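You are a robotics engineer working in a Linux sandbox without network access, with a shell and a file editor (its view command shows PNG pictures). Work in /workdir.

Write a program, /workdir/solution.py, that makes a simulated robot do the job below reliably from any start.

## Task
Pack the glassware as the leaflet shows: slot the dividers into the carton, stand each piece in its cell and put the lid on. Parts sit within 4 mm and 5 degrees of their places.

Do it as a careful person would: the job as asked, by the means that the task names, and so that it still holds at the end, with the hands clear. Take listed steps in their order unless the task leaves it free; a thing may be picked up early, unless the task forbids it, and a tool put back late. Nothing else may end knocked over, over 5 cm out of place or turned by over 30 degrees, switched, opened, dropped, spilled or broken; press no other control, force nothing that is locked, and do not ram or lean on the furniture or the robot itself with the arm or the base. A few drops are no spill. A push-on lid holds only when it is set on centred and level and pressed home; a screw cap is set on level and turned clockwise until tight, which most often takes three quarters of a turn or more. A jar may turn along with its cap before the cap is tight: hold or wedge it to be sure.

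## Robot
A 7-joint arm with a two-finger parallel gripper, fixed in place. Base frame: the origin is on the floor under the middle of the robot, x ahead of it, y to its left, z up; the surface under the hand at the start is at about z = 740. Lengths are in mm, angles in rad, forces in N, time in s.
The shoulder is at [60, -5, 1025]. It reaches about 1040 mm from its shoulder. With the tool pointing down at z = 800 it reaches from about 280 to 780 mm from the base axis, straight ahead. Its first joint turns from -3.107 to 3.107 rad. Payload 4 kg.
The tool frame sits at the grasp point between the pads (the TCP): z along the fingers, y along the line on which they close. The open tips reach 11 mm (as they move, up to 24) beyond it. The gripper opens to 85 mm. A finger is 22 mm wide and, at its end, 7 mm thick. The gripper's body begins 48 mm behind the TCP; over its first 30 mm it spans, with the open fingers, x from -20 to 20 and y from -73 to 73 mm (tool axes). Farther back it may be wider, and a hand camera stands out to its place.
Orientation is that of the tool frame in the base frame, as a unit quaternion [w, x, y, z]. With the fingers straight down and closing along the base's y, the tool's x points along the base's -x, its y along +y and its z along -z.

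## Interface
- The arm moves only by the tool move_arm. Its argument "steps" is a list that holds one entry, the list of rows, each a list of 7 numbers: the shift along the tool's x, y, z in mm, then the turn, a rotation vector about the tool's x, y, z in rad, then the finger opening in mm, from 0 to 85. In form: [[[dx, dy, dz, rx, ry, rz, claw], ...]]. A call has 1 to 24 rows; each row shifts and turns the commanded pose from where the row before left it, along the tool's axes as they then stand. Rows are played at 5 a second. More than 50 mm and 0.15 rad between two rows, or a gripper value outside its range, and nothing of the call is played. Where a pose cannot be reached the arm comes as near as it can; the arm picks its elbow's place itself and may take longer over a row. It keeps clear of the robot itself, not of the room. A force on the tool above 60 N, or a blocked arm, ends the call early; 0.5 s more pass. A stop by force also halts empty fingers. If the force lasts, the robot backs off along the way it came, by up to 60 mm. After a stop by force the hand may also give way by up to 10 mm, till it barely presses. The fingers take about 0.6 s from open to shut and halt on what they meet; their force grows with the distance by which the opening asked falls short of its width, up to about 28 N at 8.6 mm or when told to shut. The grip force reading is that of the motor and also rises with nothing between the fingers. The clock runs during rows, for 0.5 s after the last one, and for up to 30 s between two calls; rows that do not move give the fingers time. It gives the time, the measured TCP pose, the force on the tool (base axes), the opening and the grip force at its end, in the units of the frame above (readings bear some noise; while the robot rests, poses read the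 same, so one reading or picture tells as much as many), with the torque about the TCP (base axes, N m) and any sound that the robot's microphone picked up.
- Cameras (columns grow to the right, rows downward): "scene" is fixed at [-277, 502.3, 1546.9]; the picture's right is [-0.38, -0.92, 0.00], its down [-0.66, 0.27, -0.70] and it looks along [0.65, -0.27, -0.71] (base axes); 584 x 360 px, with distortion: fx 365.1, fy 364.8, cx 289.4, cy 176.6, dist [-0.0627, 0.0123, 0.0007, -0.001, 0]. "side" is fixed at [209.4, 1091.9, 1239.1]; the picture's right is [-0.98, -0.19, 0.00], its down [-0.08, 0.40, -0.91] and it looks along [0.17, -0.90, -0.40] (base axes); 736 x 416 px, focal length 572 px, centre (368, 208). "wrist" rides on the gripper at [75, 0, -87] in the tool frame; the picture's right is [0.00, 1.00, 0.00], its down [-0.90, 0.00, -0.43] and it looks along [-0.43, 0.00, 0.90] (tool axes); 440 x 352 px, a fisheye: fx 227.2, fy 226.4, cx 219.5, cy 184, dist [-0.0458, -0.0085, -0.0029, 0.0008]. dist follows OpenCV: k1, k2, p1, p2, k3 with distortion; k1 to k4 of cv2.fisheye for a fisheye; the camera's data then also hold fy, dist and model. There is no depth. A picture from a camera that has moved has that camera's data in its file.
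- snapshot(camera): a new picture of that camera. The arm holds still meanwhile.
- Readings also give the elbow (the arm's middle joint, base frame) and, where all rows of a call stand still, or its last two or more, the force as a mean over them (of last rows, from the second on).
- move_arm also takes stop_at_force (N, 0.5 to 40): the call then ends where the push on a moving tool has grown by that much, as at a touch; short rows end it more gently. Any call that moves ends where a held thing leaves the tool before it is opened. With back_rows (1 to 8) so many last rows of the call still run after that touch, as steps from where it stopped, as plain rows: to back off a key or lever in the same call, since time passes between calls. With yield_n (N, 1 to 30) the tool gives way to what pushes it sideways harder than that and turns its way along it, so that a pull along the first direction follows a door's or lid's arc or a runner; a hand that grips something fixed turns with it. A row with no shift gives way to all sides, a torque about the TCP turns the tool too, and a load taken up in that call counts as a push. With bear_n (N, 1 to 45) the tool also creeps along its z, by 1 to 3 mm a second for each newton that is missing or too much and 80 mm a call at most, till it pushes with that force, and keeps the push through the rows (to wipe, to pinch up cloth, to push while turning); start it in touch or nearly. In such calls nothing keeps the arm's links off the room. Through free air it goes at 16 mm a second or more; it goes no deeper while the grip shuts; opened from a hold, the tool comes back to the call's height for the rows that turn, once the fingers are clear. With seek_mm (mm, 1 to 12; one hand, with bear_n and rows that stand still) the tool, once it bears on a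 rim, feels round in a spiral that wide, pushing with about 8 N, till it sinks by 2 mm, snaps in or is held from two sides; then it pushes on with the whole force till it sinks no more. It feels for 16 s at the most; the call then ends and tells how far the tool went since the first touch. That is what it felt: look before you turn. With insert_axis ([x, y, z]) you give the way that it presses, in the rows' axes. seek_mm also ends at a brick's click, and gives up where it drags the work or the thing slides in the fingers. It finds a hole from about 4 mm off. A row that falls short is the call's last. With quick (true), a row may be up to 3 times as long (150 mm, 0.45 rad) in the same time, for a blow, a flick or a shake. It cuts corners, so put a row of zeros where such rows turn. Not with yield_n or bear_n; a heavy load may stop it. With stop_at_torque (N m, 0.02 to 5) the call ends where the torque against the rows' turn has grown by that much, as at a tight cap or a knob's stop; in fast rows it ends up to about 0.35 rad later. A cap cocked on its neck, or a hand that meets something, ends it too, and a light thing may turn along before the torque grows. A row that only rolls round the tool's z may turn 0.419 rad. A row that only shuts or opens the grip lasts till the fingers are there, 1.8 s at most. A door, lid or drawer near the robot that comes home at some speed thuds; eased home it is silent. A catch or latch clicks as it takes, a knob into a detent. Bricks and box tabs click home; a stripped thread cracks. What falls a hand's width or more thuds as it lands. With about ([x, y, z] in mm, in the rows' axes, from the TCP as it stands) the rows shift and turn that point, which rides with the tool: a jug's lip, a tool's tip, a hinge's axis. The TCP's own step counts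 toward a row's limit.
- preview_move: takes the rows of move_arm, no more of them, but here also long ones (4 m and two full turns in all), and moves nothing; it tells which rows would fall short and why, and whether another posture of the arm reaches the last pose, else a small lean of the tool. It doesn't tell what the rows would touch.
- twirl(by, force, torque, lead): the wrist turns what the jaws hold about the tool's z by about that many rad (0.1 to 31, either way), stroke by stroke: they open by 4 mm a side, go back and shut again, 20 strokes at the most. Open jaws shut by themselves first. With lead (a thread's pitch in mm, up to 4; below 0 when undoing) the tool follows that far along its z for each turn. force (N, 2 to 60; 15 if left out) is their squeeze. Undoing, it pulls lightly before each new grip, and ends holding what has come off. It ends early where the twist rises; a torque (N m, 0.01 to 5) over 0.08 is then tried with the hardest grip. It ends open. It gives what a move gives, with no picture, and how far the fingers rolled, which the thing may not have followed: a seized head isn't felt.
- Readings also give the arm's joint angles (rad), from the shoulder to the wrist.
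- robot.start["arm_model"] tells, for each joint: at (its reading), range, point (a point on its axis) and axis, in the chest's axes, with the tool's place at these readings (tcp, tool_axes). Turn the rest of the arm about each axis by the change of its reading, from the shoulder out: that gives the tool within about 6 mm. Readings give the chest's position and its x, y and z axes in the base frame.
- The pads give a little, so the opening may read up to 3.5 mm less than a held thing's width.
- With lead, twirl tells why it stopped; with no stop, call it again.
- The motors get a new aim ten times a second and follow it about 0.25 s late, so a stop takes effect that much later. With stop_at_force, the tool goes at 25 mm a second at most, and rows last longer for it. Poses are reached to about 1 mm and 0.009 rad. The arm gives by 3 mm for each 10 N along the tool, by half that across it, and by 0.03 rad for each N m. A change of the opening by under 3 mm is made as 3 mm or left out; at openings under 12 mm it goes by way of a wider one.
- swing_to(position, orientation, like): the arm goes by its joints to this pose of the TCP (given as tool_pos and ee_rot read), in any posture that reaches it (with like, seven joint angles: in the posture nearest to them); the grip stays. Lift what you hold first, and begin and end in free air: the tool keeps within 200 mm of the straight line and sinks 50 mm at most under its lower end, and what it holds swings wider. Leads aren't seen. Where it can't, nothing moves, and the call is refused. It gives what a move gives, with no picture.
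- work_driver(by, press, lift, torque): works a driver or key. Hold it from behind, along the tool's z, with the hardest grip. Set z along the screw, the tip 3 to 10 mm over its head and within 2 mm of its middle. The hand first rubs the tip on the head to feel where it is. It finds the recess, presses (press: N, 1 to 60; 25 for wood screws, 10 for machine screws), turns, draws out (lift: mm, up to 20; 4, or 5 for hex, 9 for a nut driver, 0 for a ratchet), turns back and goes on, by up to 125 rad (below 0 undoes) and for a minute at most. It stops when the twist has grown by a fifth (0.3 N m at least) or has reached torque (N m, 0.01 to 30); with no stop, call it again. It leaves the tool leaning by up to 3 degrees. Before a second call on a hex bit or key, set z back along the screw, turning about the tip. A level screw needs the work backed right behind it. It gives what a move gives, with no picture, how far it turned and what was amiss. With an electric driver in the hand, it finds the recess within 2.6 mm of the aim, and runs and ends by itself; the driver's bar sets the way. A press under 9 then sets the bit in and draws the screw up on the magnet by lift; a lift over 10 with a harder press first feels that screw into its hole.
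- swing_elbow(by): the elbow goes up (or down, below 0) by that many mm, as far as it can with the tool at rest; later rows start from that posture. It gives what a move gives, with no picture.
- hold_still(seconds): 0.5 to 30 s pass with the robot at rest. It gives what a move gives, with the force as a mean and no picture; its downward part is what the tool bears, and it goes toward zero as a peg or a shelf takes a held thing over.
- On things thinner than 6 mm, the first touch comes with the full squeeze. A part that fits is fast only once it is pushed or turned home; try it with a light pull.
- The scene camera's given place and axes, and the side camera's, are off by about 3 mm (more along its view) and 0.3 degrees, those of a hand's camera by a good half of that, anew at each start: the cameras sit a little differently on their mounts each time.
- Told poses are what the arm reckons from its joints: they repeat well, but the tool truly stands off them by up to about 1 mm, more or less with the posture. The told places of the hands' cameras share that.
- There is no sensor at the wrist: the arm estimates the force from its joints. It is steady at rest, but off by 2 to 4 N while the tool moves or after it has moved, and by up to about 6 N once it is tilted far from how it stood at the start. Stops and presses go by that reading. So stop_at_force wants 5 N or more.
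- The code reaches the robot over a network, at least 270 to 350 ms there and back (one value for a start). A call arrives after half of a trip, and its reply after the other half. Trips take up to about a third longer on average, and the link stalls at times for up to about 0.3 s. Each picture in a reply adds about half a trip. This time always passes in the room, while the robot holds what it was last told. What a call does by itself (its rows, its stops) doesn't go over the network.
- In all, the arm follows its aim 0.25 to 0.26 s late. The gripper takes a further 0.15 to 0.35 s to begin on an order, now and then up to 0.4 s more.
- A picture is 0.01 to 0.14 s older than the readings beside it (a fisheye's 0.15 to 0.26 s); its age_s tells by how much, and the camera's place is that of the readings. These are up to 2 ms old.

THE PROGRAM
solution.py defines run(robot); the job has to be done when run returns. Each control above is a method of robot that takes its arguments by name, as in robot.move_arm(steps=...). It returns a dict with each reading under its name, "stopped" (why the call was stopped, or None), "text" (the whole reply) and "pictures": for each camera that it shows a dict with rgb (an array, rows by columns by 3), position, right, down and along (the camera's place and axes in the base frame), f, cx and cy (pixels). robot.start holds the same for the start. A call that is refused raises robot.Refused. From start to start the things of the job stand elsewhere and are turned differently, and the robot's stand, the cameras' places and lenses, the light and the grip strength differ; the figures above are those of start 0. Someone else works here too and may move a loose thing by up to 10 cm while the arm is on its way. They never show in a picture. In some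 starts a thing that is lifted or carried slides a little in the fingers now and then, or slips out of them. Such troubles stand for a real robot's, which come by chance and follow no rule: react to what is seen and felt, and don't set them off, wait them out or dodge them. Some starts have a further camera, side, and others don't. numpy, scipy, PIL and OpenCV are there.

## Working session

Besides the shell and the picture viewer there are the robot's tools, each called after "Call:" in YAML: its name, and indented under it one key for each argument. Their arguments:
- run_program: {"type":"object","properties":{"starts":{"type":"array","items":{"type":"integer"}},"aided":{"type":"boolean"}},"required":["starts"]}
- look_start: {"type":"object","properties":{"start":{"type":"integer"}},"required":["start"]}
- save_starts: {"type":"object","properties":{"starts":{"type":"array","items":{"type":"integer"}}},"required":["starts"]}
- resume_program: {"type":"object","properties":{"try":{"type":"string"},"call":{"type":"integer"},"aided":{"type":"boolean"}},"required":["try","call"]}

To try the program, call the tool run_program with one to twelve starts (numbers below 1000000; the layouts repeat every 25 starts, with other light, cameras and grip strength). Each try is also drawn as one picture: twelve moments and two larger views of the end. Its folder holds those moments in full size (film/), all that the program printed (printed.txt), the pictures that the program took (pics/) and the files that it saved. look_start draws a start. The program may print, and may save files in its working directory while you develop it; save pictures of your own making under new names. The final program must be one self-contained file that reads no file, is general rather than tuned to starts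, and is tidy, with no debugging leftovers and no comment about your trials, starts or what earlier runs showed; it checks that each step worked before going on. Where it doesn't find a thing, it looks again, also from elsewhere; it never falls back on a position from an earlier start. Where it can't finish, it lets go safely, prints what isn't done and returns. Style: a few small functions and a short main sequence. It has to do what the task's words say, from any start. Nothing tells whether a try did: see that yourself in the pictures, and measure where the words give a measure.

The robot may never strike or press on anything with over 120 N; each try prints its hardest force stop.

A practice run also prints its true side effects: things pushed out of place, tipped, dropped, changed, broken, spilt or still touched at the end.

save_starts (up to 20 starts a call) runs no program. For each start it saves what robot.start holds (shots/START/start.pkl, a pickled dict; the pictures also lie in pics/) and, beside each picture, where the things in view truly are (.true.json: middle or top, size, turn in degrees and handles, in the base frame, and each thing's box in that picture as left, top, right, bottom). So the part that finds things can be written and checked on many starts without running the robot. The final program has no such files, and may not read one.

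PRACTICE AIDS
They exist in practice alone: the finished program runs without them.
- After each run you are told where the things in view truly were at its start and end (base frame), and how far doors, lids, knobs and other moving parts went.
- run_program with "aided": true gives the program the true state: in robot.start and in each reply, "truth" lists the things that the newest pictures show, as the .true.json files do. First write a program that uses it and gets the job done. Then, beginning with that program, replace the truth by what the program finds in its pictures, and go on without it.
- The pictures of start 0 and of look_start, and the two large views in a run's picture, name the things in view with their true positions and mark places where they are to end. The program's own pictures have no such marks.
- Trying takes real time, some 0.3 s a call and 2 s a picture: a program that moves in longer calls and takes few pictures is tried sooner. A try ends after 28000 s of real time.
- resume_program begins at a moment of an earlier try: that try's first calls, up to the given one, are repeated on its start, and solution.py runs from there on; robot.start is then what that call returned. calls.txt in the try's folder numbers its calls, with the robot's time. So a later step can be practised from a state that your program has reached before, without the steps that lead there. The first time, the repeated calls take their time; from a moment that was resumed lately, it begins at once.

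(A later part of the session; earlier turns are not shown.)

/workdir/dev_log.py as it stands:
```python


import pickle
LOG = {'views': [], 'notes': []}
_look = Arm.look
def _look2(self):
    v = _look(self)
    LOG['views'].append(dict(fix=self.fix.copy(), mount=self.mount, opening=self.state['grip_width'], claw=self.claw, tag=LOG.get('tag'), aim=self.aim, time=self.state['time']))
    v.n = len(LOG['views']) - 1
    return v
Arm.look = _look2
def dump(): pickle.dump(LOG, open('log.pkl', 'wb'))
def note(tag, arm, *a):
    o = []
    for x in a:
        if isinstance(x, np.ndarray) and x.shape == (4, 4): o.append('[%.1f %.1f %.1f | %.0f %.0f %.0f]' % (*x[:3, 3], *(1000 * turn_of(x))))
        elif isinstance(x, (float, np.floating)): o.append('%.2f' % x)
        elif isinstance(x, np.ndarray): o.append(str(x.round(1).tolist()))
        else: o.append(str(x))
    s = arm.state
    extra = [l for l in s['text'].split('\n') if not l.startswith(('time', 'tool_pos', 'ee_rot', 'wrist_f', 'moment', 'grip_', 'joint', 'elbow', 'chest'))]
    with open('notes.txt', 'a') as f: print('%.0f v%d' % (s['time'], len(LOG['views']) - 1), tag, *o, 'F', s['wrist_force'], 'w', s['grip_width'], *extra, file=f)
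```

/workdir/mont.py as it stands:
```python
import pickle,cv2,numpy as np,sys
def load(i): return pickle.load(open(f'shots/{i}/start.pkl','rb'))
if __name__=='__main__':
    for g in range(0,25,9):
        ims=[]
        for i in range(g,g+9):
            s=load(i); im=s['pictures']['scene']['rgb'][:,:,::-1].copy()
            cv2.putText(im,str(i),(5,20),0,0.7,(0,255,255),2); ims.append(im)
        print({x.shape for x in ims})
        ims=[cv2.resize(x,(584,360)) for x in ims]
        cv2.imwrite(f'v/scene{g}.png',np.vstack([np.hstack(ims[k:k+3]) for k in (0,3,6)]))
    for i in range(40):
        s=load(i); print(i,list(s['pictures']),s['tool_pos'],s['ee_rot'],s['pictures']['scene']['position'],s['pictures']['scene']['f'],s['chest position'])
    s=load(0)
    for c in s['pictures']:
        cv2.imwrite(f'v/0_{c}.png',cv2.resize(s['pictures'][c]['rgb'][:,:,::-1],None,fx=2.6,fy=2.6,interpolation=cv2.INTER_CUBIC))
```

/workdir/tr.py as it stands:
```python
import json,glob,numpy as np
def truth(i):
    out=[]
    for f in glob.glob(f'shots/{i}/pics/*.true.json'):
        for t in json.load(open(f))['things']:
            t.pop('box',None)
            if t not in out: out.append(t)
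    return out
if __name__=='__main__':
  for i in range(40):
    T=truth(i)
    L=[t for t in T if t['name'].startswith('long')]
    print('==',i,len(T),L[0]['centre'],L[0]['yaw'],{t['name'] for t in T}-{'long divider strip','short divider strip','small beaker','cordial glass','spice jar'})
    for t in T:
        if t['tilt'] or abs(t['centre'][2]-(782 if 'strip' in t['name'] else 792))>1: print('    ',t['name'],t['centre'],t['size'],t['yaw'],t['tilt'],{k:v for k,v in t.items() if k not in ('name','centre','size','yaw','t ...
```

```bash
cd /workdir && ls && cat build.sh && wc -l src/*.py && cat src/a_base.py src/b_fit.py
```

```text
__pycache__
arm.py
build.sh
dev_log.py
dm0.pkl
dv.py
fitlib.py
geo.py
k.py
lib.py
m.py
mont.py
pics
runs
shots
solution.py
src
start0
t1.py
t10.py
t11.py
t12.py
t13.py
t14.py
t15.py
t16.py
t17.py
t18.py
t19.py
t2.py
t20.py
t21.py
t22.py
t3.py
t4.py
t5.py
t6.py
t7.py
t8.py
t9.py
tr.py
v
x.py
x_strips.py
x_survey.py
#!/bin/bash
cd /workdir; cat src/*.py > lib.py
if [ -n "$1" ]; then cat lib.py dev_log.py $1 > solution.py; else cp lib.py solution.py; fi
python3 -m py_compile solution.py
  206 src/a_base.py
   58 src/b_fit.py
  129 src/c_arm.py
   56 src/d_kit.py
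   69 src/e_dividers.py
  111 src/f_see_pieces.py
  629 total
"""Packs the glassware: dividers into the carton, each piece into its cell, the lid on top.

Poses are 4x4 matrices in mm. The kit frame has its origin under the middle of the carton,
x along the carton, y away from the divider racks, and z as in the base frame.
"""
import itertools
from dataclasses import dataclass

import cv2
import numpy as np
from numpy.linalg import inv, norm
from scipy.ndimage import gaussian_filter1d, map_coordinates
from scipy.optimize import least_squares
from scipy.spatial.transform import Rotation

# Measures of the kit (mm).
TABLE_Z, TRAY_Z, FLOOR_Z, RIM_Z = 740.0, 754.0, 757.0, 807.0
PITCH, INNER, WALL = 57.0, (112.5, 84.0), 9.0
TRAY = ((-440.0, -225.0), (400.0, 120.0))
STRIP_HEIGHT, PIECE_HEIGHT = 56.0, 76.0
RADII = {"jar": (21.0, 21.0), "glass": (20.2, 22.5), "beaker": (19.4, 23.0)}
RACKS = [(235.0, 0, -150), (235.0, 0, -190), (178.0, 285, -200), (178.0, 285, -165), (178.0, 285, -130)]
DIVIDER_TOP = FLOOR_Z + STRIP_HEIGHT
LID_HALF, LID_HEIGHT, HANDLE_HALF, HANDLE_HEIGHT = (126.0, 97.5), 66.0, (50.0, 8.0), 25.0

# The leaflet: the place and heading of each divider, and the cells of each kind of piece.
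SLOTS = [(0, 28.5, 0), (0, -28.5, 0), (0, 0, np.pi / 2), (-57, 0, np.pi / 2), (57, 0, np.pi / 2)]
CELLS = ([("jar", x, 0) for x in (85.5, 28.5, -28.5, -85.5)]
         + [("glass", x, y) for x in (28.5, -28.5) for y in (57, -57)]
         + [("beaker", x, y) for x in (85.5, -85.5) for y in (57, -57)])

# The mast on the robot's stand, and the furthest turn of the first joint toward it.
MAST, MAST_BEARING = (-58.0, 165.0), 1.4


class Trouble(Exception):
    """A step could not be done."""


# ---------------------------------------------------------------- geometry

def pose(at=(0, 0, 0), turn=(0, 0, 0)):
    """The pose with this position and rotation vector."""
    m = np.eye(4)
    m[:3, :3], m[:3, 3] = Rotation.from_rotvec(turn).as_matrix(), at
    return m


def flat(x, y, z=0.0, yaw=0.0):
    return pose((x, y, z), (0, 0, yaw))


def downward(at, yaw, lean=0.0):
    """A tool pose with the fingers down and the camera on the side of yaw, leaning that way."""
    return flat(*at, yaw) @ pose(turn=(np.pi, 0, 0)) @ pose(turn=(0, lean, 0))


def raised(m, by):
    return pose((0, 0, by)) @ m


def carry(m, points):
    return np.asarray(points, float) @ m[:3, :3].T + m[:3, 3]


def turn_of(m):
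    return Rotation.from_matrix(m[:3, :3]).as_rotvec()


def yaw_of(m):
    return np.arctan2(m[1, 0], m[0, 0])


def wrap(angle, period=2 * np.pi):
    return (angle + period / 2) % period - period / 2


def unit(v):
    return v / (norm(v, axis=-1, keepdims=True) + 1e-9)


def tip_reach(opening):
    """How far the finger tips reach beyond the TCP; they swing on links of 57 mm."""
    return 0.92 * np.sqrt(57.15 ** 2 - (opening / 2 - 4.9) ** 2) - 28.6


def box_points(low, high, step=1e3):
    axes = [np.linspace(a, b, 2 + int(abs(b - a) / step)) for a, b in zip(low, high)]
    return np.stack(np.meshgrid(*axes), -1).reshape(-1, 3)


# ---------------------------------------------------------------- pictures

class View:
    """A picture with its camera model; a hand camera's view also knows the tool's pose."""

    def __init__(self, picture, fix=np.eye(4), mount=None, opening=85.0):
        self.cam, self.rgb = picture, picture["rgb"].astype(np.float32)
        self.told = np.eye(4)
        self.told[:3] = np.column_stack([picture[k] for k in ("right", "down", "along", "position")])
        self.pose = self.told @ fix
        self.light = self.rgb @ np.float32([0.6, 0.4, 0.0])
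        r, g, b = np.moveaxis(self.rgb, 2, 0)
        self.tint = {"jar": np.maximum(r - 1.35 * np.maximum(g, b), 0), "glass": np.maximum(g - np.maximum(r, b), 0),
                     "beaker": np.maximum(b - r - 2 * np.maximum(g - b, 0), -10)}
        self.mask = np.zeros(self.light.shape, np.uint8)
        self.mask[3:-3, 3:-3] = 1
        if mount is not None:
            self.tool = self.told @ inv(mount)
            self.hide_hand(opening)

    def hide_hand(self, opening):
        rows, columns = np.indices(self.mask.shape)
        self.mask[np.hypot(columns - self.cam["cx"], rows - self.cam["cy"]) > 0.95 * self.cam["f"]] = 0
        half, tip = opening / 2, tip_reach(opening)
        finger = box_points((-12, half - 0.5, tip - 45), (12, half + 11, tip + 1))
        links = np.vstack([box_points((-20, half - 2, tip - 44), (20, half + 30, tip - 40)),
                           box_points((-20, 4, -70), (20, 90, -62))])
        for part, side in itertools.product((finger, links), (1, -1)):
            corners = self.project(carry(self.tool, part * (1, side, 1)))
            cv2.fillConvexPoly(self.mask, cv2.convexHull(corners.astype(np.int32)), 0)
        self.mask[int(0.88 * len(self.mask)):] = 0

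    def project(self, points):
        """Pixels of points of the base frame."""
        x, y, z = np.moveaxis((points - self.pose[:3, 3]) @ self.pose[:3, :3], -1, 0)
        k = self.cam.get("dist", np.zeros(5))
        if self.cam.get("model") == "fisheye":
            r = np.hypot(x, y) + 1e-9
            t = np.minimum(np.arctan2(r, z), 1.5)
            scale = t * np.polyval([*k[3::-1], 1], t * t) / r
            a, b = x * scale, y * scale
        else:
            a, b = x / np.maximum(z, 1), y / np.maximum(z, 1)
            r2 = np.minimum(a * a + b * b, 2)
            scale = np.polyval([k[4], k[1], k[0], 1], r2)
            a, b = (a * scale + 2 * k[2] * a * b + k[3] * (r2 + 2 * a * a),
                    b * scale + 2 * k[3] * a * b + k[2] * (r2 + 2 * b * b))
        f = self.cam["f"]
        return np.stack([self.cam["cx"] + f * a, self.cam["cy"] + self.cam.get("fy", f) * b], -1)

    def sample(self, image, points):
        """The image's values at a 2-d array of points, and whether each is in sight."""
        pixels = self.project(points).astype(np.float32)
        return (cv2.remap(image, pixels, None, cv2.INTER_LINEAR),
                cv2.remap(self.mask, pixels, None, cv2.INTER_NEAREST))


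def plan_grid(centre, half, step, z):
    """A square of points on a level plane, along the axes of the pose centre."""
    x, y = np.meshgrid(*[np.arange(-half, half + step / 2, step)] * 2)
    points = carry(centre, np.dstack([x, y, 0 * x]))
    points[..., 2] = z
    return points


def bright_lines(view, grid, step):
    """How much each point of the grid stands out as a narrow bright line."""
    light, seen = view.sample(view.light, grid)
    light = np.log(light + 15)
    ridge = cv2.GaussianBlur(light, (0, 0), 2 / step) - cv2.GaussianBlur(light, (0, 0), 7 / step)
    return np.clip(ridge, -0.08, 0.08) * cv2.erode(seen, np.ones((5, 5)))


def search_lines(views, lines, centre, half, step, z, yaws):
    """The pose within half of centre at which a level figure of bright lines fits best, and its score."""
    rim = int((norm(lines, axis=-1).max() + 20) / step)
    grid = plan_grid(centre, half + rim * step, step, z)
    ridges = sum(bright_lines(v, grid, step) for v in views) / len(views)
    best = (None, -np.inf)
    for yaw in yaws:
        figure = np.zeros((2 * rim + 1,) * 2, np.float32)
        ends = (np.asarray(lines) @ flat(0, 0, yaw=yaw)[:2, :2].T / step + rim) * 16
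        cv2.polylines(figure, ends.round().astype(np.int32), False, 1, shift=4)
        figure = cv2.GaussianBlur(figure / figure.sum(), (0, 0), 2 / step)
        figure -= cv2.GaussianBlur(figure, (0, 0), 7 / step)
        _, score, _, (column, row) = cv2.minMaxLoc(cv2.matchTemplate(ridges, figure, cv2.TM_CCORR))
        if score > best[1]:
            best = flat(*grid[row + rim, column + rim, :2], yaw=yaw_of(centre) + yaw), score
    return best


def bar_measures(half_length, half_width, yaw):
    """On a grid of 2 mm: how far each point is along a bar, and how far beyond its outline."""
    x, y = np.meshgrid(*[np.arange(-half_length - 16, half_length + 17, 2.0)] * 2)
    along, across = x * np.cos(yaw) + y * np.sin(yaw), y * np.cos(yaw) - x * np.sin(yaw)
    return along, np.maximum(abs(along) - half_length, abs(across) - half_width)


def balanced(inside, outside):
    return np.float32(inside / inside.sum() - outside / outside.sum())


def figure_peaks(view, image, grid, figures, least):
    """The points of the grid where one of the figures of weights fits the image best, and which one."""
    plan, seen = view.sample(image, grid)
    scores = np.array([cv2.filter2D(plan, -1, figure) for figure in figures])
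    best = scores.max(0) * cv2.erode(seen, np.ones((15, 15)))
    peaks = np.argwhere((best > least) & (best == cv2.dilate(best, np.ones((13, 13)))))
    return [(grid[r, c], scores[:, r, c].argmax()) for r, c in sorted(peaks, key=lambda p: -best[tuple(p)])[:10]]


def kit_lines():
    x, y = np.add(INNER, WALL / 2)
    rim = [((-x, s * y), (x, s * y)) for s in (1, -1)] + [((s * x, -y), (s * x, y)) for s in (1, -1)]
    return np.array(rim + [((x - length / 2, y), (x + length / 2, y)) for length, x, y in RACKS])


# ---------------------------------------------------------------- fitting edges

DARK_LINE, RISE, ANY_STEP, BRIGHT_LINE = range(4)


def edge(a, b, count, kind, side=(0, 0, 0)):
    """Samples of a straight edge: point, tangent, the way to its brighter side, and its kind."""
    a, b = np.asarray(a, float), np.asarray(b, float)
    points = a + (np.arange(count)[:, None] + 0.5) / count * (b - a)
    return np.hstack([points, np.tile([*unit(b - a), *side, kind], (count, 1))])


def match(view, image, edges, place, reach):
    """Finds each edge sample within reach pixels across its direction: points, pixels, normals."""
    at, ahead, beside = (view.project(carry(place, edges[:, :3] + d)) for d in (0, edges[:, 3:6], edges[:, 6:9]))
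    along = unit(ahead - at)
    across = along[:, ::-1] * (-1, 1)
    across *= np.where(((beside - at) * across).sum(1) < 0, -1, 1)[:, None]
    shifts = np.arange(-reach - 4, reach + 4.1, 0.25)
    lines = (at[:, None] + shifts[:, None] * across[:, None]).astype(np.float32)
    profile = sum(cv2.remap(image, lines + np.float32(k * along[:, None]), None, cv2.INTER_CUBIC) for k in (-1, 0, 1))
    profile = np.atleast_3d(profile / 3)
    slope = 4 * gaussian_filter1d(profile, 3, axis=1, order=1)
    bend = 25 * gaussian_filter1d(profile.mean(2), 5, axis=1, order=2)
    fit = np.choose(edges[:, 9:].astype(int), [bend, slope.mean(2), norm(slope, axis=2), -bend])[:, 15:-15]
    peaks = (fit[:, 1:-1] >= fit[:, :-2]) & (fit[:, 1:-1] >= fit[:, 2:])
    best = np.argmax(peaks * fit[:, 1:-1] * (1 - 0.5 * (shifts[16:-16] / reach) ** 2), axis=1) + 1
    before, top, after = (fit[np.arange(len(fit)), best + k] for k in (-1, 0, 1))
    shift = shifts[15 + best] + 0.125 * (before - after) / np.minimum(before - 2 * top + after, -1e-9)
    seen = cv2.remap(view.mask, lines[:, 12:-12], None, cv2.INTER_NEAREST).all(1) & (norm(ahead - at, axis=1) > 0.15)
    good = seen & (top > 2) & (top >= before) & (top >= after)
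    return edges[good, :3], (at + shift[:, None] * across)[good], across[good], seen.sum()


def fit_edges(views, outline, place, spread, reaches=(6, 4, 2.5, 2), image=lambda view: view.light):
    """Finds the numbers x, each about zero within its spread, that lay a model on the pictures.

    place(x, view) is the model's pose and outline(camera) its edges as seen from that point of the
    model's frame. Returns x and the share of the edges in sight that were met within a pixel.
    """
    spread = np.asarray(spread, float)
    x = np.zeros(len(spread))

    def misses(x):
        return np.concatenate([((v.project(carry(place(x, v), points)) - pixels) * across).sum(1)
                               for v, (points, pixels, across, _) in zip(views, found)])

    for reach in reaches:
        found = [match(v, image(v), outline((inv(place(x, v)) @ v.pose)[:3, 3]), place(x, v), reach) for v in views]
        for _ in range(4):
            miss = misses(x)
            weight = 3 / np.hypot(1, miss / (0.2 * reach))
            slopes = np.column_stack([(misses(x + 1e-3 * d) - miss) * 1e3 for d in np.diag(spread)])
            x = x - spread * np.linalg.lstsq(np.vstack([slopes * weight[:, None], np.eye(len(x))]),
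                                             np.r_[miss * weight, x / spread], rcond=None)[0]
    return x, np.sum(abs(misses(x)) < 1) / max(sum(f[3] for f in found), 20)
```

```bash
cd /workdir && cat src/c_arm.py src/d_kit.py src/e_dividers.py dev_log.py x_strips.py
```

```text
# ---------------------------------------------------------------- the arm

class Arm:
    """Moves the tool to poses of the base frame and takes pictures."""

    def __init__(self, robot):
        self.robot, self.state, self.claw = robot, robot.start, 85.0
        model, chest = robot.start["arm_model"], pose(robot.start["chest position"])
        chest[:3, :3] = np.transpose(robot.start["chest axes"])
        self.home = chest @ pose(model["tcp"], Rotation.from_matrix(np.transpose(model["tool_axes"])).as_rotvec())
        self.angles, self.limits = np.array(model["at"]), np.array(model["range"])
        self.pivots, self.axes = carry(chest, model["point"]), unit(np.array(model["axis"]) @ chest[:3, :3].T)
        self.aim, self.fix = self.home, np.eye(4)
        self.mount = inv(self.home) @ View(robot.start["pictures"]["wrist"]).told

    @property
    def tool(self):
        return pose(self.state["tool_pos"], Rotation.from_quat(np.roll(self.state["ee_rot"], -1)).as_rotvec())

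    @property
    def width(self):
        return self.state["grip_width"]

    def bearing(self, m):
        return np.arctan2(*(m[:2, 3] - self.pivots[0, :2])[::-1])

    def twist(self, m):
        """How far the camera's side is turned from pointing away from the robot; the wrist cannot pass pi."""
        return wrap(np.arctan2(m[0, 1], -m[1, 1]) - self.bearing(m))

    def chain(self, angles):
        """The tool's pose at these joint angles, and each joint's pivot and axis."""
        m, pivots, axes = np.eye(4), [], []
        for pivot, axis, turn in zip(self.pivots, self.axes,
                                     Rotation.from_rotvec(self.axes * (angles - self.angles)[:, None]).as_matrix()):
            pivots.append(carry(m, pivot))
            axes.append(m[:3, :3] @ axis)
            m = m @ np.block([[turn, (pivot - turn @ pivot)[:, None]], [np.eye(4)[3:]]])
        return m @ self.home, np.array(pivots), np.array(axes)

    def posture(self, target):
        """Joint angles with the elbow up that reach the target with room to spare, or None."""
        low, high = self.limits[:, 0] + 0.1, self.limits[:, 1] - 0.1
        low[3], high[0] = 0.3, MAST_BEARING
        angles = np.array([self.bearing(target), 0.7, 0, 1.3, 0, 1.1, self.twist(target)])
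        for _ in range(30):
            angles = np.clip(angles, low, high)
            m, pivots, axes = self.chain(angles)
            miss = np.r_[target[:3, 3] - m[:3, 3], 300 * turn_of(target @ inv(m))]
            if norm(miss) < 1:
                links = np.linspace([pivots[3], pivots[5]], [pivots[5], m[:3, 3]], 8)
                return angles if norm(links[..., :2] - MAST, axis=-1).min() > 95 else None
            slopes = np.vstack([np.cross(axes, m[:3, 3] - pivots).T, 300 * axes.T])
            push = slopes.T @ miss
            slopes[:, ((angles <= low) & (push < 0)) | ((angles >= high) & (push > 0))] = 0
            step = slopes.T @ np.linalg.solve(slopes @ slopes.T + 100 * np.eye(6), miss)
            angles = angles + step * min(1, 0.4 / abs(step).max())
        return None

    def reaches(self, *targets):
        return all(self.posture(target) is not None for target in targets)

    def line(self, a, b, step):
        """Poses one row apart from a to b, turning the way that the wrist allows."""
        swing = self.twist(b) - self.twist(a) + wrap(self.bearing(b) - self.bearing(a))
        rest = turn_of(inv(a) @ flat(0, 0, yaw=-swing) @ b)
        count = int(max(norm(b[:3, 3] - a[:3, 3]) / step, (abs(swing) + norm(rest)) / 0.14) * 0.999) + 1
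        for t in np.arange(1, count + 1) / count:
            m = flat(0, 0, yaw=t * swing) @ a @ pose(turn=t * rest)
            m[:3, 3] = (1 - t) * a[:3, 3] + t * b[:3, 3]
            yield m

    def go(self, *targets, step=45.0, **guard):
        """Moves straight through the targets; tells whether it came to the last one."""
        path = [self.aim]
        for target in targets:
            path += self.line(path[-1], target, step)
        for first in range(0, len(path) - 1, 24):
            part = path[first:first + 25]
            rows = [[*d[:3, 3], *turn_of(d), self.claw] for d in (inv(a) @ b for a, b in zip(part, part[1:]))]
            self.state = self.robot.move_arm(steps=[np.array(rows).tolist()], **guard)
            self.aim = part[-1]
            if self.state["stopped"] or "out of reach" in self.state["text"]:
                self.aim = self.tool
                return False
        return True

    def swing(self, target):
        """Goes to a pose in free air by the joints, which also puts the elbow up."""
        angles = self.posture(target)
        if angles is None:
            raise Trouble("a place is out of reach")
        turn = np.roll(Rotation.from_matrix(target[:3, :3]).as_quat(), 1)
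        try:
            self.state = self.robot.swing_to(position=target[:3, 3].tolist(), orientation=turn.tolist(),
                                             like=angles.tolist())
            self.aim = self.tool if self.state["stopped"] else target
        except self.robot.Refused:
            self.go(target)

    def lower(self, target, force=8):
        """Goes slowly to the target, stopping at a touch; tells how far short of it the tool is."""
        self.go(target, step=4, stop_at_force=force)
        return norm(self.tool[:3, 3] - target[:3, 3])

    def rise(self, height):
        self.go(raised(self.aim, max(height - self.aim[2, 3], 0)))

    def grip(self, opening):
        """Sets the fingers and returns the width that they come to."""
        self.claw = float(opening)
        self.go(self.aim)
        return self.width

    def look(self):
        picture = self.robot.snapshot(camera="wrist")["pictures"]["wrist"]
        return View(picture, self.fix, self.mount, self.width)

    def look_at(self, point, distance, yaw=None):
        """A view of the point from this distance, from as straight above as the arm reaches."""
        yaw = self.bearing(pose(point)) if yaw is None else yaw
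        for lean in np.arange(0, 1, 0.1):
            target = downward(point, yaw, lean) @ pose((0, 0, -distance))
            if self.reaches(target):
                break
        self.swing(target)
        return self.look()


# ---------------------------------------------------------------- the carton

def carton_outline(camera):
    """The rim and the grooves of the carton, in the kit frame."""
    parts = []
    for axis, side in itertools.product((0, 1), (1, -1)):
        out, along, up = side * np.eye(3)[axis], np.eye(3)[1 - axis], np.eye(3)[2]
        face, cells = out * INNER[axis] + up * RIM_Z, 3 + axis
        for k in np.arange(cells) - (cells - 1) / 2:
            a, b = (face + along * (k * PITCH + d) for d in (-20, 20))
            parts += [edge(a, b, 4, RISE, out), edge(a + WALL * out, b + WALL * out, 4, RISE, -out)]
        for k in np.arange(cells - 1) - (cells - 2) / 2:
            top = face + along * k * PITCH
            parts.append(edge(top + 1.5 * out, top + 4 * out, 2, DARK_LINE))
            if unit(top - camera) @ out > 0.15:
                parts.append(edge(top - 45 * up, top - 3 * up, 8, DARK_LINE))
    return np.vstack(parts)


def fit_carton(views, kit, reaches=(6, 4, 2.5, 2)):
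    """The kit frame that fits these views best, and the share of the carton's edges that agree."""
    x, share = fit_edges(views, carton_outline, lambda x, view: kit @ flat(*x), (10, 10, 1, 0.05), reaches)
    return kit @ flat(*x), share


def find_kit(arm):
    """Looks for the carton and the racks where the fixed cameras suggest them, then all round."""
    yaws = np.radians(np.arange(0, 360, 2.5))
    hints = [search_lines([View(picture)], kit_lines(), np.eye(4), 900, 4, RIM_Z, yaws)[0]
             for name, picture in arm.robot.start["pictures"].items() if name != "wrist"]
    places = [m for m in hints if 350 < norm(m[:2, 3]) < 850]
    for place in places + [flat(0, 0, yaw=a) @ flat(580, 0) for a in (0, 0.7, -0.7, 1.4, -1.4)]:
        view = arm.look_at((*place[:2, 3], RIM_Z), 270)
        kit, _ = search_lines([view], kit_lines(), place, 300, 3, RIM_Z, yaws)
        kit, share = fit_carton([view], kit, (8, 6, 4, 2.5, 2))
        if share > 0.5:
            return kit
    raise Trouble("the carton is not to be seen")


def calibrate(arm, kit):
    """Views the carton from three sides, which tells both its place and how the camera sits on the hand."""
    views = []
    for x, y, yaw, lean in ((-20, 0, np.pi, 0), (-80, 0, np.pi / 2, 0), (0, -60, np.pi / 2, 0.45),
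                            (80, 0, np.pi / 2, 0), (20, 0, 0, 0)):
        arm.swing(kit @ downward((x, y, RIM_Z + 110), yaw, lean))
        views.append(arm.look())
    x, share = fit_edges(views, carton_outline,
                         lambda x, view: view.pose @ inv(pose(x[4:7], x[7:])) @ inv(view.pose) @ kit @ flat(*x[:4]),
                         (10, 10, 0.5, 0.05, 2, 2, 2, 0.004, 0.004, 0.004), (8, 6, 4, 2.5, 2, 2))
    if share < 0.5:
        raise Trouble("the carton is not clear in the pictures")
    arm.fix = arm.fix @ pose(x[4:7], x[7:])
    return kit @ flat(*x[:4])


# ---------------------------------------------------------------- the dividers

# The tool's pose in a strip's frame, whose origin is the middle of the top edge. The lean shows the far end.
STRIP_GRIP = downward((0, 0, -10), 0, 0.35) @ pose((0, 0, -12))


def strip_outline(length):
    half = length / 2
    return np.vstack([edge((6 - half, 1.5 * s, 0), (half - 6, 1.5 * s, 0), 24, RISE, (0, -s, 0)) for s in (1, -1)]
                     + [edge((s * half, -0.3, -3), (s * half, 0.3, -3), 2, RISE, (-s, 0, 0)) for s in (1, -1)])


def fit_strip(view, length, guess, spread, reaches=(6, 4, 2.5, 2)):
    x, share = fit_edges([view], lambda camera: strip_outline(length), lambda x, view: guess @ flat(*x), spread, reaches)
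    return guess @ flat(*x), share


def take_strip(arm, kit, length, x, y):
    """Lifts a strip out of its rack and returns its pose in the tool's frame."""
    strip = kit @ flat(x, y, TRAY_Z + STRIP_HEIGHT)
    arm.swing(strip @ flat(-40, 0, 85) @ STRIP_GRIP)
    strip, share = fit_strip(arm.look(), length, strip, (4, 4, 0.1, 0.03), (10, 6, 4, 2.5, 2))
    if share < 0.6:
        raise Trouble("a divider is not in its rack")
    arm.claw = 14.0
    arm.go(raised(strip @ STRIP_GRIP, 32), step=15)
    if arm.lower(strip @ STRIP_GRIP) > 3:
        raise Trouble("the way to a divider is blocked")
    held = inv(arm.tool) @ strip
    arm.grip(0)
    note('closed', arm, fit_strip(arm.look(), length, strip, (4, 4, 0.1, 0.03))[1])
    arm.go(raised(arm.aim, 73), step=15)
    view = arm.look()
    strip, share = fit_strip(view, length, view.tool @ held, (0.1, 2, 0.1, 0.02))
    note('lifted', arm, share, inv(held) @ inv(view.tool) @ strip)
    return inv(view.tool) @ strip


def slot_strip(arm, kit, held, x, y, yaw):
    """Lowers the held strip into its grooves."""
    def tool(height, aside=0.0):
        return kit @ flat(x, y, height + STRIP_HEIGHT, yaw) @ flat(0, aside) @ inv(held)

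    front = kit @ flat(0, -150, TRAY_Z + STRIP_HEIGHT + 73) @ inv(held)
    arm.go(front, tool(TRAY_Z + 73), tool(DIVIDER_TOP + 4), step=25)
    old = kit
    kit, share = fit_carton([arm.look()], kit)
    note('carton', arm, share, inv(old) @ kit)
    arm.go(tool(RIM_Z + 2), step=4)
    note('above', arm, inv(tool(RIM_Z + 2)) @ arm.tool)
    arm.go(*[tool(RIM_Z - 1.5, aside) for aside in (0, 1.2, -1.2, 0)], step=0.6)
    note('wiggled', arm, inv(tool(RIM_Z - 1.5)) @ arm.tool)
    short = arm.lower(tool(RIM_Z - 8), 6)
    arm.look()
    note('entered', arm, short)
    if short > 3:
        raise Trouble("a divider does not enter")
    short = arm.lower(tool(FLOOR_Z - 1), 12)
    note('home', arm, short)
    arm.grip(16)
    arm.rise(900)
    arm.grip(85)
    arm.look()


def fit_divider(arm, kit, rack, slot):
    slot_strip(arm, kit, take_strip(arm, kit, *rack), *slot)


import pickle
LOG = {'views': [], 'notes': []}
_look = Arm.look
def _look2(self):
    v = _look(self)
    LOG['views'].append(dict(fix=self.fix.copy(), mount=self.mount, opening=self.state['grip_width'], claw=self.claw, tag=LOG.get('tag'), aim=self.aim, time=self.state['time']))
    v.n = len(LOG['views']) - 1
    return v
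Arm.look = _look2
def dump(): pickle.dump(LOG, open('log.pkl', 'wb'))
def note(tag, arm, *a):
    o = []
    for x in a:
        if isinstance(x, np.ndarray) and x.shape == (4, 4): o.append('[%.1f %.1f %.1f | %.0f %.0f %.0f]' % (*x[:3, 3], *(1000 * turn_of(x))))
        elif isinstance(x, (float, np.floating)): o.append('%.2f' % x)
        elif isinstance(x, np.ndarray): o.append(str(x.round(1).tolist()))
        else: o.append(str(x))
    s = arm.state
    extra = [l for l in s['text'].split('\n') if not l.startswith(('time', 'tool_pos', 'ee_rot', 'wrist_f', 'moment', 'grip_', 'joint', 'elbow', 'chest'))]
    with open('notes.txt', 'a') as f: print('%.0f v%d' % (s['time'], len(LOG['views']) - 1), tag, *o, 'F', s['wrist_force'], 'w', s['grip_width'], *extra, file=f)
def run(robot):
    arm = Arm(robot)
    try:
        LOG['kit'] = kit = calibrate(arm, find_kit(arm))
        for k, (rack, slot) in enumerate(zip(RACKS, SLOTS)):
            LOG['tag'] = f'strip{k}'
            fit_divider(arm, kit, rack, slot)
    except Trouble as e:
        print(e)
    finally:
        dump()
```

```bash
cd /workdir && cat src/f_see_pieces.py; cat dv.py; cat runs/011_start102/notes.txt; ls runs/011_start102 runs/011_start102/pics
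```

```text
# ---------------------------------------------------------------- seeing the pieces

@dataclass
class Piece:
    """A piece as seen: its pose has the origin in its middle and z toward its top."""
    kind: str
    pose: np.ndarray
    share: float

    @property
    def at(self):
        return self.pose[:3, 3]

    @property
    def standing(self):
        return self.pose[2, 2] > 0.7


def cone_outline(camera, ends, radii):
    """The silhouette of a tapered cylinder between two heights."""
    reach = radii[0] + (radii[1] - radii[0]) * (camera[2] - ends[0]) / (ends[1] - ends[0])
    angles, parts = np.linspace(0, 2 * np.pi, 36, endpoint=False), []
    out = np.column_stack([np.cos(angles), np.sin(angles), 0 * angles])
    for end, radius, face_seen in zip(ends, radii, (camera[2] < ends[0], camera[2] > ends[1])):
        rim = out[(out @ camera > reach) != face_seen]
        points = rim * radius + (0, 0, end)
        inward = unit((0, 0, np.mean(ends)) - points)
        parts.append(np.column_stack([points, np.cross((0, 0, 1), rim), inward, np.full(len(rim), RISE)]))
    if norm(camera[:2]) > reach + 8:
        for side in (1, -1):
            angle = np.arctan2(camera[1], camera[0]) + side * np.arccos(np.clip(reach / norm(camera[:2]), -1, 1))
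            way = np.array([np.cos(angle), np.sin(angle), 0])
            count = int(1 + (ends[1] - ends[0]) / 4 * norm(unit(camera)[:2]))
            parts.append(edge(way * radii[0] + (0, 0, ends[0]), way * radii[1] + (0, 0, ends[1]), count, RISE, -way))
    return np.vstack(parts)


def piece_outline(camera, kind):
    """The edges of a piece's tinted parts; of a jar these are the cap and, from the side, the foot."""
    if kind != "jar":
        return cone_outline(camera, (-37.5, 37.7), RADII[kind])
    bands = [(22.5, 37.5), (-37, -26)] if abs(unit(camera)[2]) < 0.7 else [(22.5, 37.5)]
    return np.vstack([cone_outline(camera, band, RADII[kind]) for band in bands])


def fit_piece(views, kind, guess, spread, reaches=(6, 4, 2.5, 2)):
    """Refines a piece's pose; spread gives its freedom along and about its own axes."""
    x, share = fit_edges(views, lambda camera: piece_outline(camera, kind),
                         lambda x, view: guess @ pose(x[:3], x[3:]), spread, reaches, lambda view: view.tint[kind])
    return Piece(kind, guess @ pose(x[:3], x[3:]), share)


def ground_height(kit, point):
    place = carry(inv(kit), point)[:2]
    if np.all(abs(place) < INNER):
        return FLOOR_Z
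    return TRAY_Z if np.all((place > TRAY[0]) & (place < TRAY[1])) else TABLE_Z


def tinted(view, kind):
    return np.clip(view.tint[kind] / (view.rgb.max(2) + 20) / 0.3, 0, 1)


def spot_standing(view, kit, kind, centre, half):
    x, y = np.meshgrid(*[np.arange(-30, 31, 2.0)] * 2)
    ring = balanced(abs(np.hypot(x, y) - 20) < 2, abs(np.hypot(x, y) - 27) < 2)
    grid = plan_grid(flat(*centre), half, 2, TRAY_Z + PIECE_HEIGHT)
    for point, _ in figure_peaks(view, tinted(view, kind), grid, [ring], 0.2):
        guess = flat(*point[:2], ground_height(kit, point) + PIECE_HEIGHT / 2)
        piece = fit_piece([view], kind, guess, (5, 5, 0.3, 0.003, 0.003, 0.003))
        if piece.share > (0.76 if kind == "jar" else 0.55):
            yield piece


def has_label(view, jar):
    """Whether a lying jar shows its pale label between two dark bands."""
    toward = unit((inv(jar.pose) @ view.pose)[:3, 3] * (1, 1, 0))
    across = np.cross(toward, (0, 0, 1))
    bands = [[22 * unit(toward + k * across) + (0, 0, z) for k in np.linspace(-1, 1, 9)] for z in (-32, -18, -6, 10)]
    foot, *label, neck = np.median(view.sample(view.rgb[..., 1], carry(jar.pose, bands))[0], axis=1)
    return min(label) > 1.6 * max(foot, neck)


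def spot_lying(view, kit, kind, centre, half):
    yaws, bars = np.radians(np.arange(0, 360 if kind == "jar" else 180, 15)), []
    for yaw in yaws:
        along, beyond = bar_measures(38, 22, yaw)
        weight = (along > 22) + 0.3 * (along > 2) + 0.3 * (along < -27) if kind == "jar" else 1
        bars.append(balanced((beyond < -2) * weight, abs(beyond - 7) < 4))
    grid = plan_grid(flat(*centre), half, 2, TABLE_Z + 25)
    for point, k in figure_peaks(view, tinted(view, kind), grid, bars, 0.42):
        guess = flat(*point[:2], ground_height(kit, point) + 22, yaws[k])
        for way in (np.pi / 2, -np.pi / 2):
            piece = fit_piece([view], kind, guess @ pose(turn=(0, way, 0)), (0.5, 5, 5, 0.2, 0.003, 0.003))
            if piece.share > 0.4 and has_label(view, piece) if kind == "jar" else piece.share > 0.65:
                yield piece


def spot_pieces(views, kit, half):
    """The pieces within half of the point under each view's camera, each taken from its best view."""
    found = []
    for view, kind, spot in itertools.product(views, RADII, (spot_standing, spot_lying)):
        for piece in spot(view, kit, kind, view.pose[:2, 3], half):
            found.append((piece.share + 0.4 * piece.standing + unit(view.pose[:3, 3] - piece.at)[2], piece))
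    pieces = []
    for _, piece in sorted(found, key=lambda f: -f[0]):
        if all(norm((piece.at - other.at)[:2]) > 36 for other in pieces):
            pieces.append(piece)
    return pieces
exec(open('/workdir/lib.py').read())
import pickle,glob,json,m,sys,time
from mont import load
from tr import truth
np.set_printoptions(suppress=True,linewidth=200,precision=3)
def getrun(name,fixed=True):
    d=glob.glob(f'/workdir/runs/{name}*')[0] if '_' not in name else '/workdir/runs/'+name
    L=pickle.load(open(d+'/log.pkl','rb')); F=sorted(glob.glob(d+'/pics/*_wrist.png'),key=lambda f:int(f.split('/')[-1].split('_')[0]))[1:]
    F=F[len(F)-len(L['views']):]
    V=[]
    for n,(f,e) in enumerate(zip(F,L['views'])):
        j=json.load(open(f[:-3]+'json')); j=j.get('camera',j) if isinstance(j.get('camera'),dict) else j
        p={k:(np.array(v) if isinstance(v,list) else v) for k,v in j.items()}; p['rgb']=cv2.imread(f)[:,:,::-1].copy()
        v=View(p,L['views'][-1]['fix'] if fixed else e['fix'],e['mount'],e['opening']); v.tag=e['tag']; v.n=n; v.e=e; V.append(v)
    L['start']=int(d.split('start')[-1])
    return L,V
def bgr(v,s=1):
    im=cv2.resize(v.cam['rgb'][:,:,::-1].copy(),None,fx=s,fy=s,interpolation=cv2.INTER_CUBIC); cv2.putText(im,f'{v.n} {v.tag}',(3,16),0,0.5,(0,255,255),1); return im
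def dots(im,v,P,s=1,c=(0,255,255)):
    for p in v.project(np.asarray(P).reshape(-1,3)): cv2.circle(im,tuple(int(round(x*16)) for x in (p+.5)*s-.5),12,c,-1,cv2.LINE_AA,4)
    return im
def fakearm(i):
    class R: start=load(i%25)
    return Arm(R)
if __name__=='__main__':
    L,V=getrun(sys.argv[1]); m.mont([bgr(V[i]) for i in eval(sys.argv[2]) if i<len(V)],'v/a.png',int(sys.argv[3]),float(sys.argv[4]))
50 v7 closed 1.00 F [-0.6, -1.4, -0.4] w 2.9 mean force: [-0.55, -1.37, -0.55]
52 v8 lifted 0.82 [0.0 -2.1 0.0 | -0 -0 1] F [-2.0, -1.6, -0.1] w 2.9
56 v9 carton 0.82 [0.1 -0.4 0.2 | 0 0 2] F [-0.8, -1.7, -0.1] w 2.9
58 v9 above [-0.6 0.3 1.6 | -1 -0 1] F [-0.6, -0.6, -1.2] w 2.9
61 v9 wiggled [-0.8 0.3 -0.6 | -2 5 -1] F [-2.0, 0.3, 2.7] w 3.1
63 v10 entered 6.55 F [-1.8, -0.6, 1.8] w 2.9 stopped in row 2: the force on the tool changed by as much as was asked; the commanded pose now lies on the row's line, as far along as the tool got
runs/011_start102:
calls.txt
film
film.png
log.pkl
notes.txt
pics
printed.txt
solution.py

runs/011_start102/pics:
000_scene.json
000_scene.png
000_side.json
000_side.png
000_wrist.json
000_wrist.png
003_wrist.json
003_wrist.png
006_wrist.json
006_wrist.png
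009_wrist.json
009_wrist.png
011_wrist.json
011_wrist.png
014_wrist.json
014_wrist.png
017_wrist.json
017_wrist.png
019_wrist.json
019_wrist.png
024_wrist.json
024_wrist.png
027_wrist.json
027_wrist.png
029_wrist.json
029_wrist.png
035_wrist.json
035_wrist.png
```

```bash
cd /workdir && cat runs/011_start7/notes.txt | cut -c1-170; echo; cat runs/011_start13/notes.txt | cut -c1-170; python3 dv.py 011_start102 "[6,7,8,9,10]" 3 1.2
```

```text
47 v7 closed 1.00 F [-0.8, 0.7, -0.2] w 3.1 mean force: [-0.29, 0.79, -0.41]
50 v8 lifted 0.86 [0.0 -0.8 0.0 | 0 0 -3] F [1.2, 1.4, -1.7] w 2.8
53 v9 carton 0.91 [0.1 -0.4 0.0 | 0 0 1] F [1.9, 1.4, -0.5] w 2.8
54 v9 above [-0.2 -0.3 0.6 | 2 0 0] F [1.4, 1.8, 0.5] w 2.8
58 v9 wiggled [-0.3 0.5 0.4 | 1 -1 0] F [0.4, 0.9, -1.4] w 2.8
59 v10 entered 0.49 F [0.5, 0.9, -0.2] w 2.8
63 v10 home 1.96 F [-1.0, 1.4, 5.0] w 2.8
77 v13 closed 1.00 F [2.5, 0.5, -0.5] w 2.8 mean force: [2.58, 0.43, -0.43]
79 v14 lifted 0.86 [-0.0 -0.9 -0.0 | 0 -0 -2] F [1.6, 0.8, -1.1] w 2.8
82 v15 carton 0.79 [-0.0 0.6 -0.3 | 0 0 -0] F [0.2, 1.4, -0.1] w 2.8
84 v15 above [-0.7 0.5 1.0 | -0 -0 0] F [0.5, 1.3, 0.0] w 2.8
88 v15 wiggled [-0.1 0.2 0.7 | -0 -0 0] F [-1.2, 0.9, -0.1] w 2.8
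89 v16 entered 0.83 F [-0.2, 0.7, 0.3] w 2.8
92 v16 home 2.44 F [-0.2, 2.2, 6.4] w 2.8
107 v19 closed 1.00 F [-0.7, 1.2, 0.7] w 2.8 mean force: [-0.36, 1.39, 0.59]
109 v20 lifted 0.85 [-0.0 -0.3 -0.0 | -0 0 -1] F [1.4, 0.2, -0.9] w 2.8
116 v21 carton 0.56 [0.2 1.2 0.2 | 0 0 0] F [0.1, 1.3, -1.5] w 2.8
118 v21 above [-0.6 -0.1 -0.0 | 3 -0 -3] F [0.2, 0.3, -0.5] w 2.8
122 v21 wiggled [-0.1 -0.3 0.1 | 1 -0 -3] F [0.0, 0.3, -1.1] w 2.8
123 v22 entered 1.10 F [-0.1, 0.5, -0.9] w 2.8
126 v22 home 2.57 F [-3.2, 3.6, 5.2] w 2.8
142 v25 closed 1.00 F [0.0, 0.4, 1.8] w 2.8 mean force: [0.23, 0.58, 0.58]
144 v26 lifted 0.85 [0.0 -0.6 0.0 | -0 0 -4] F [0.1, 1.6, -1.0] w 2.8
152 v27 carton 0.53 [-0.6 0.9 -0.0 | 0 0 1] F [1.2, 2.4, -1.4] w 2.8
154 v27 above [0.5 0.4 1.4 | -2 -2 -1] F [0.2, 2.3, -0.2] w 2.8
157 v27 wiggled [-0.4 1.2 0.6 | -1 -2 1] F [-0.3, 2.5, -0.5] w 2.8
158 v28 entered 1.78 F [-0.7, 0.9, -0.6] w 2.8
162 v28 home 3.45 F [-4.3, 1.5, 7.4] w 2.8
177 v31 closed 1.00 F [0.4, 1.4, 0.3] w 2.8 mean force: [0.73, 1.4, 0.41]
179 v32 lifted 0.85 [-0.0 -0.2 -0.0 | -0 -0 -2] F [0.3, 2.4, -1.7] w 2.8
186 v33 carton 0.60 [-0.1 0.5 0.1 | 0 0 1] F [2.7, 1.0, -0.1] w 2.8
188 v33 above [-0.2 0.8 0.3 | 4 -0 2] F [2.3, 1.0, 0.2] w 2.8
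192 v33 wiggled [0.1 1.0 -0.2 | 4 -0 4] F [1.8, 2.0, -0.2] w 2.8
193 v34 entered 0.75 F [1.6, 1.0, -0.8] w 2.8
196 v34 home 2.23 F [-2.0, 2.4, 3.1] w 2.8

48 v7 closed 1.00 F [-0.2, -1.0, -0.3] w 2.9 mean force: [-0.38, -0.98, -0.3]
51 v8 lifted 0.91 [0.0 -0.7 0.0 | -0 -0 4] F [-0.8, -0.5, -1.1] w 2.9
54 v9 carton 0.83 [-0.1 0.1 0.5 | 0 0 2] F [0.1, -1.4, 0.9] w 2.9
56 v9 above [-0.1 0.5 0.8 | 2 -1 -1] F [-0.7, -1.2, 0.6] w 2.9
59 v9 wiggled [-0.6 0.4 0.7 | -0 -2 -0] F [2.1, -1.9, 0.0] w 2.9
61 v10 entered 0.82 F [-0.1, -1.4, -0.1] w 2.9
64 v10 home 1.67 F [0.0, -2.0, 6.5] w 2.9
79 v13 closed 1.00 F [-0.3, -1.2, -0.7] w 2.9 mean force: [-0.33, -0.58, -0.76]
82 v14 lifted 0.82 [0.0 -0.4 0.0 | -0 -0 5] F [0.5, -1.4, 0.6] w 2.9
85 v15 carton 0.73 [0.1 0.5 0.4 | 0 0 4] F [-1.1, -0.3, 1.6] w 2.9
86 v15 above [-0.3 -0.3 0.6 | 3 1 1] F [1.2, -2.0, 1.7] w 2.9
90 v15 wiggled [-0.7 0.3 0.7 | 1 2 0] F [0.0, -0.8, 1.0] w 2.9
91 v16 entered 0.63 F [1.2, -1.5, 1.7] w 2.9
95 v16 home 1.48 F [-0.2, -0.9, 6.0] w 2.9
110 v19 closed 1.00 F [0.4, -1.6, 1.6] w 2.9 mean force: [-0.46, -1.12, 0.71]
112 v20 lifted 0.90 [0.0 -0.1 0.0 | -0 -0 -2] F [0.7, -1.3, 2.2] w 2.9
119 v21 carton 0.57 [0.6 1.4 -0.0 | 0 0 4] F [0.4, -2.6, 1.8] w 2.9
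121 v21 above [-0.1 0.2 0.1 | -0 2 7] F [1.5, -1.4, 1.5] w 2.9
125 v21 wiggled [0.3 -0.0 -0.9 | 7 -2 1] F [-1.2, 0.1, 3.6] w 3.2
126 v22 entered 0.25 F [-1.5, -0.7, 0.5] w 2.9
130 v22 home 2.19 F [-2.1, -2.3, 4.5] w 3.2
146 v25 closed 1.00 F [0.2, -1.5, 2.7] w 2.9 mean force: [0.33, -1.42, 2.45]
148 v26 lifted 0.90 [0.0 -0.5 0.0 | -0 0 -2] F [-0.4, -0.7, 0.9] w 2.9
155 v27 carton 0.68 [1.2 0.8 -0.2 | 0 0 6] F [1.1, -3.0, 1.6] w 2.9
157 v27 above [-0.0 -0.2 0.7 | 3 3 6] F [0.9, -1.2, -0.3] w 2.9
161 v27 wiggled [0.4 -0.3 -0.2 | 1 -0 1] F [-1.2, 0.9, 1.3] w 3.2
162 v28 entered 1.09 F [-0.5, 0.4, 1.9] w 3.2
166 v28 home 2.56 F [-1.5, -0.5, 5.8] w 3.2
```

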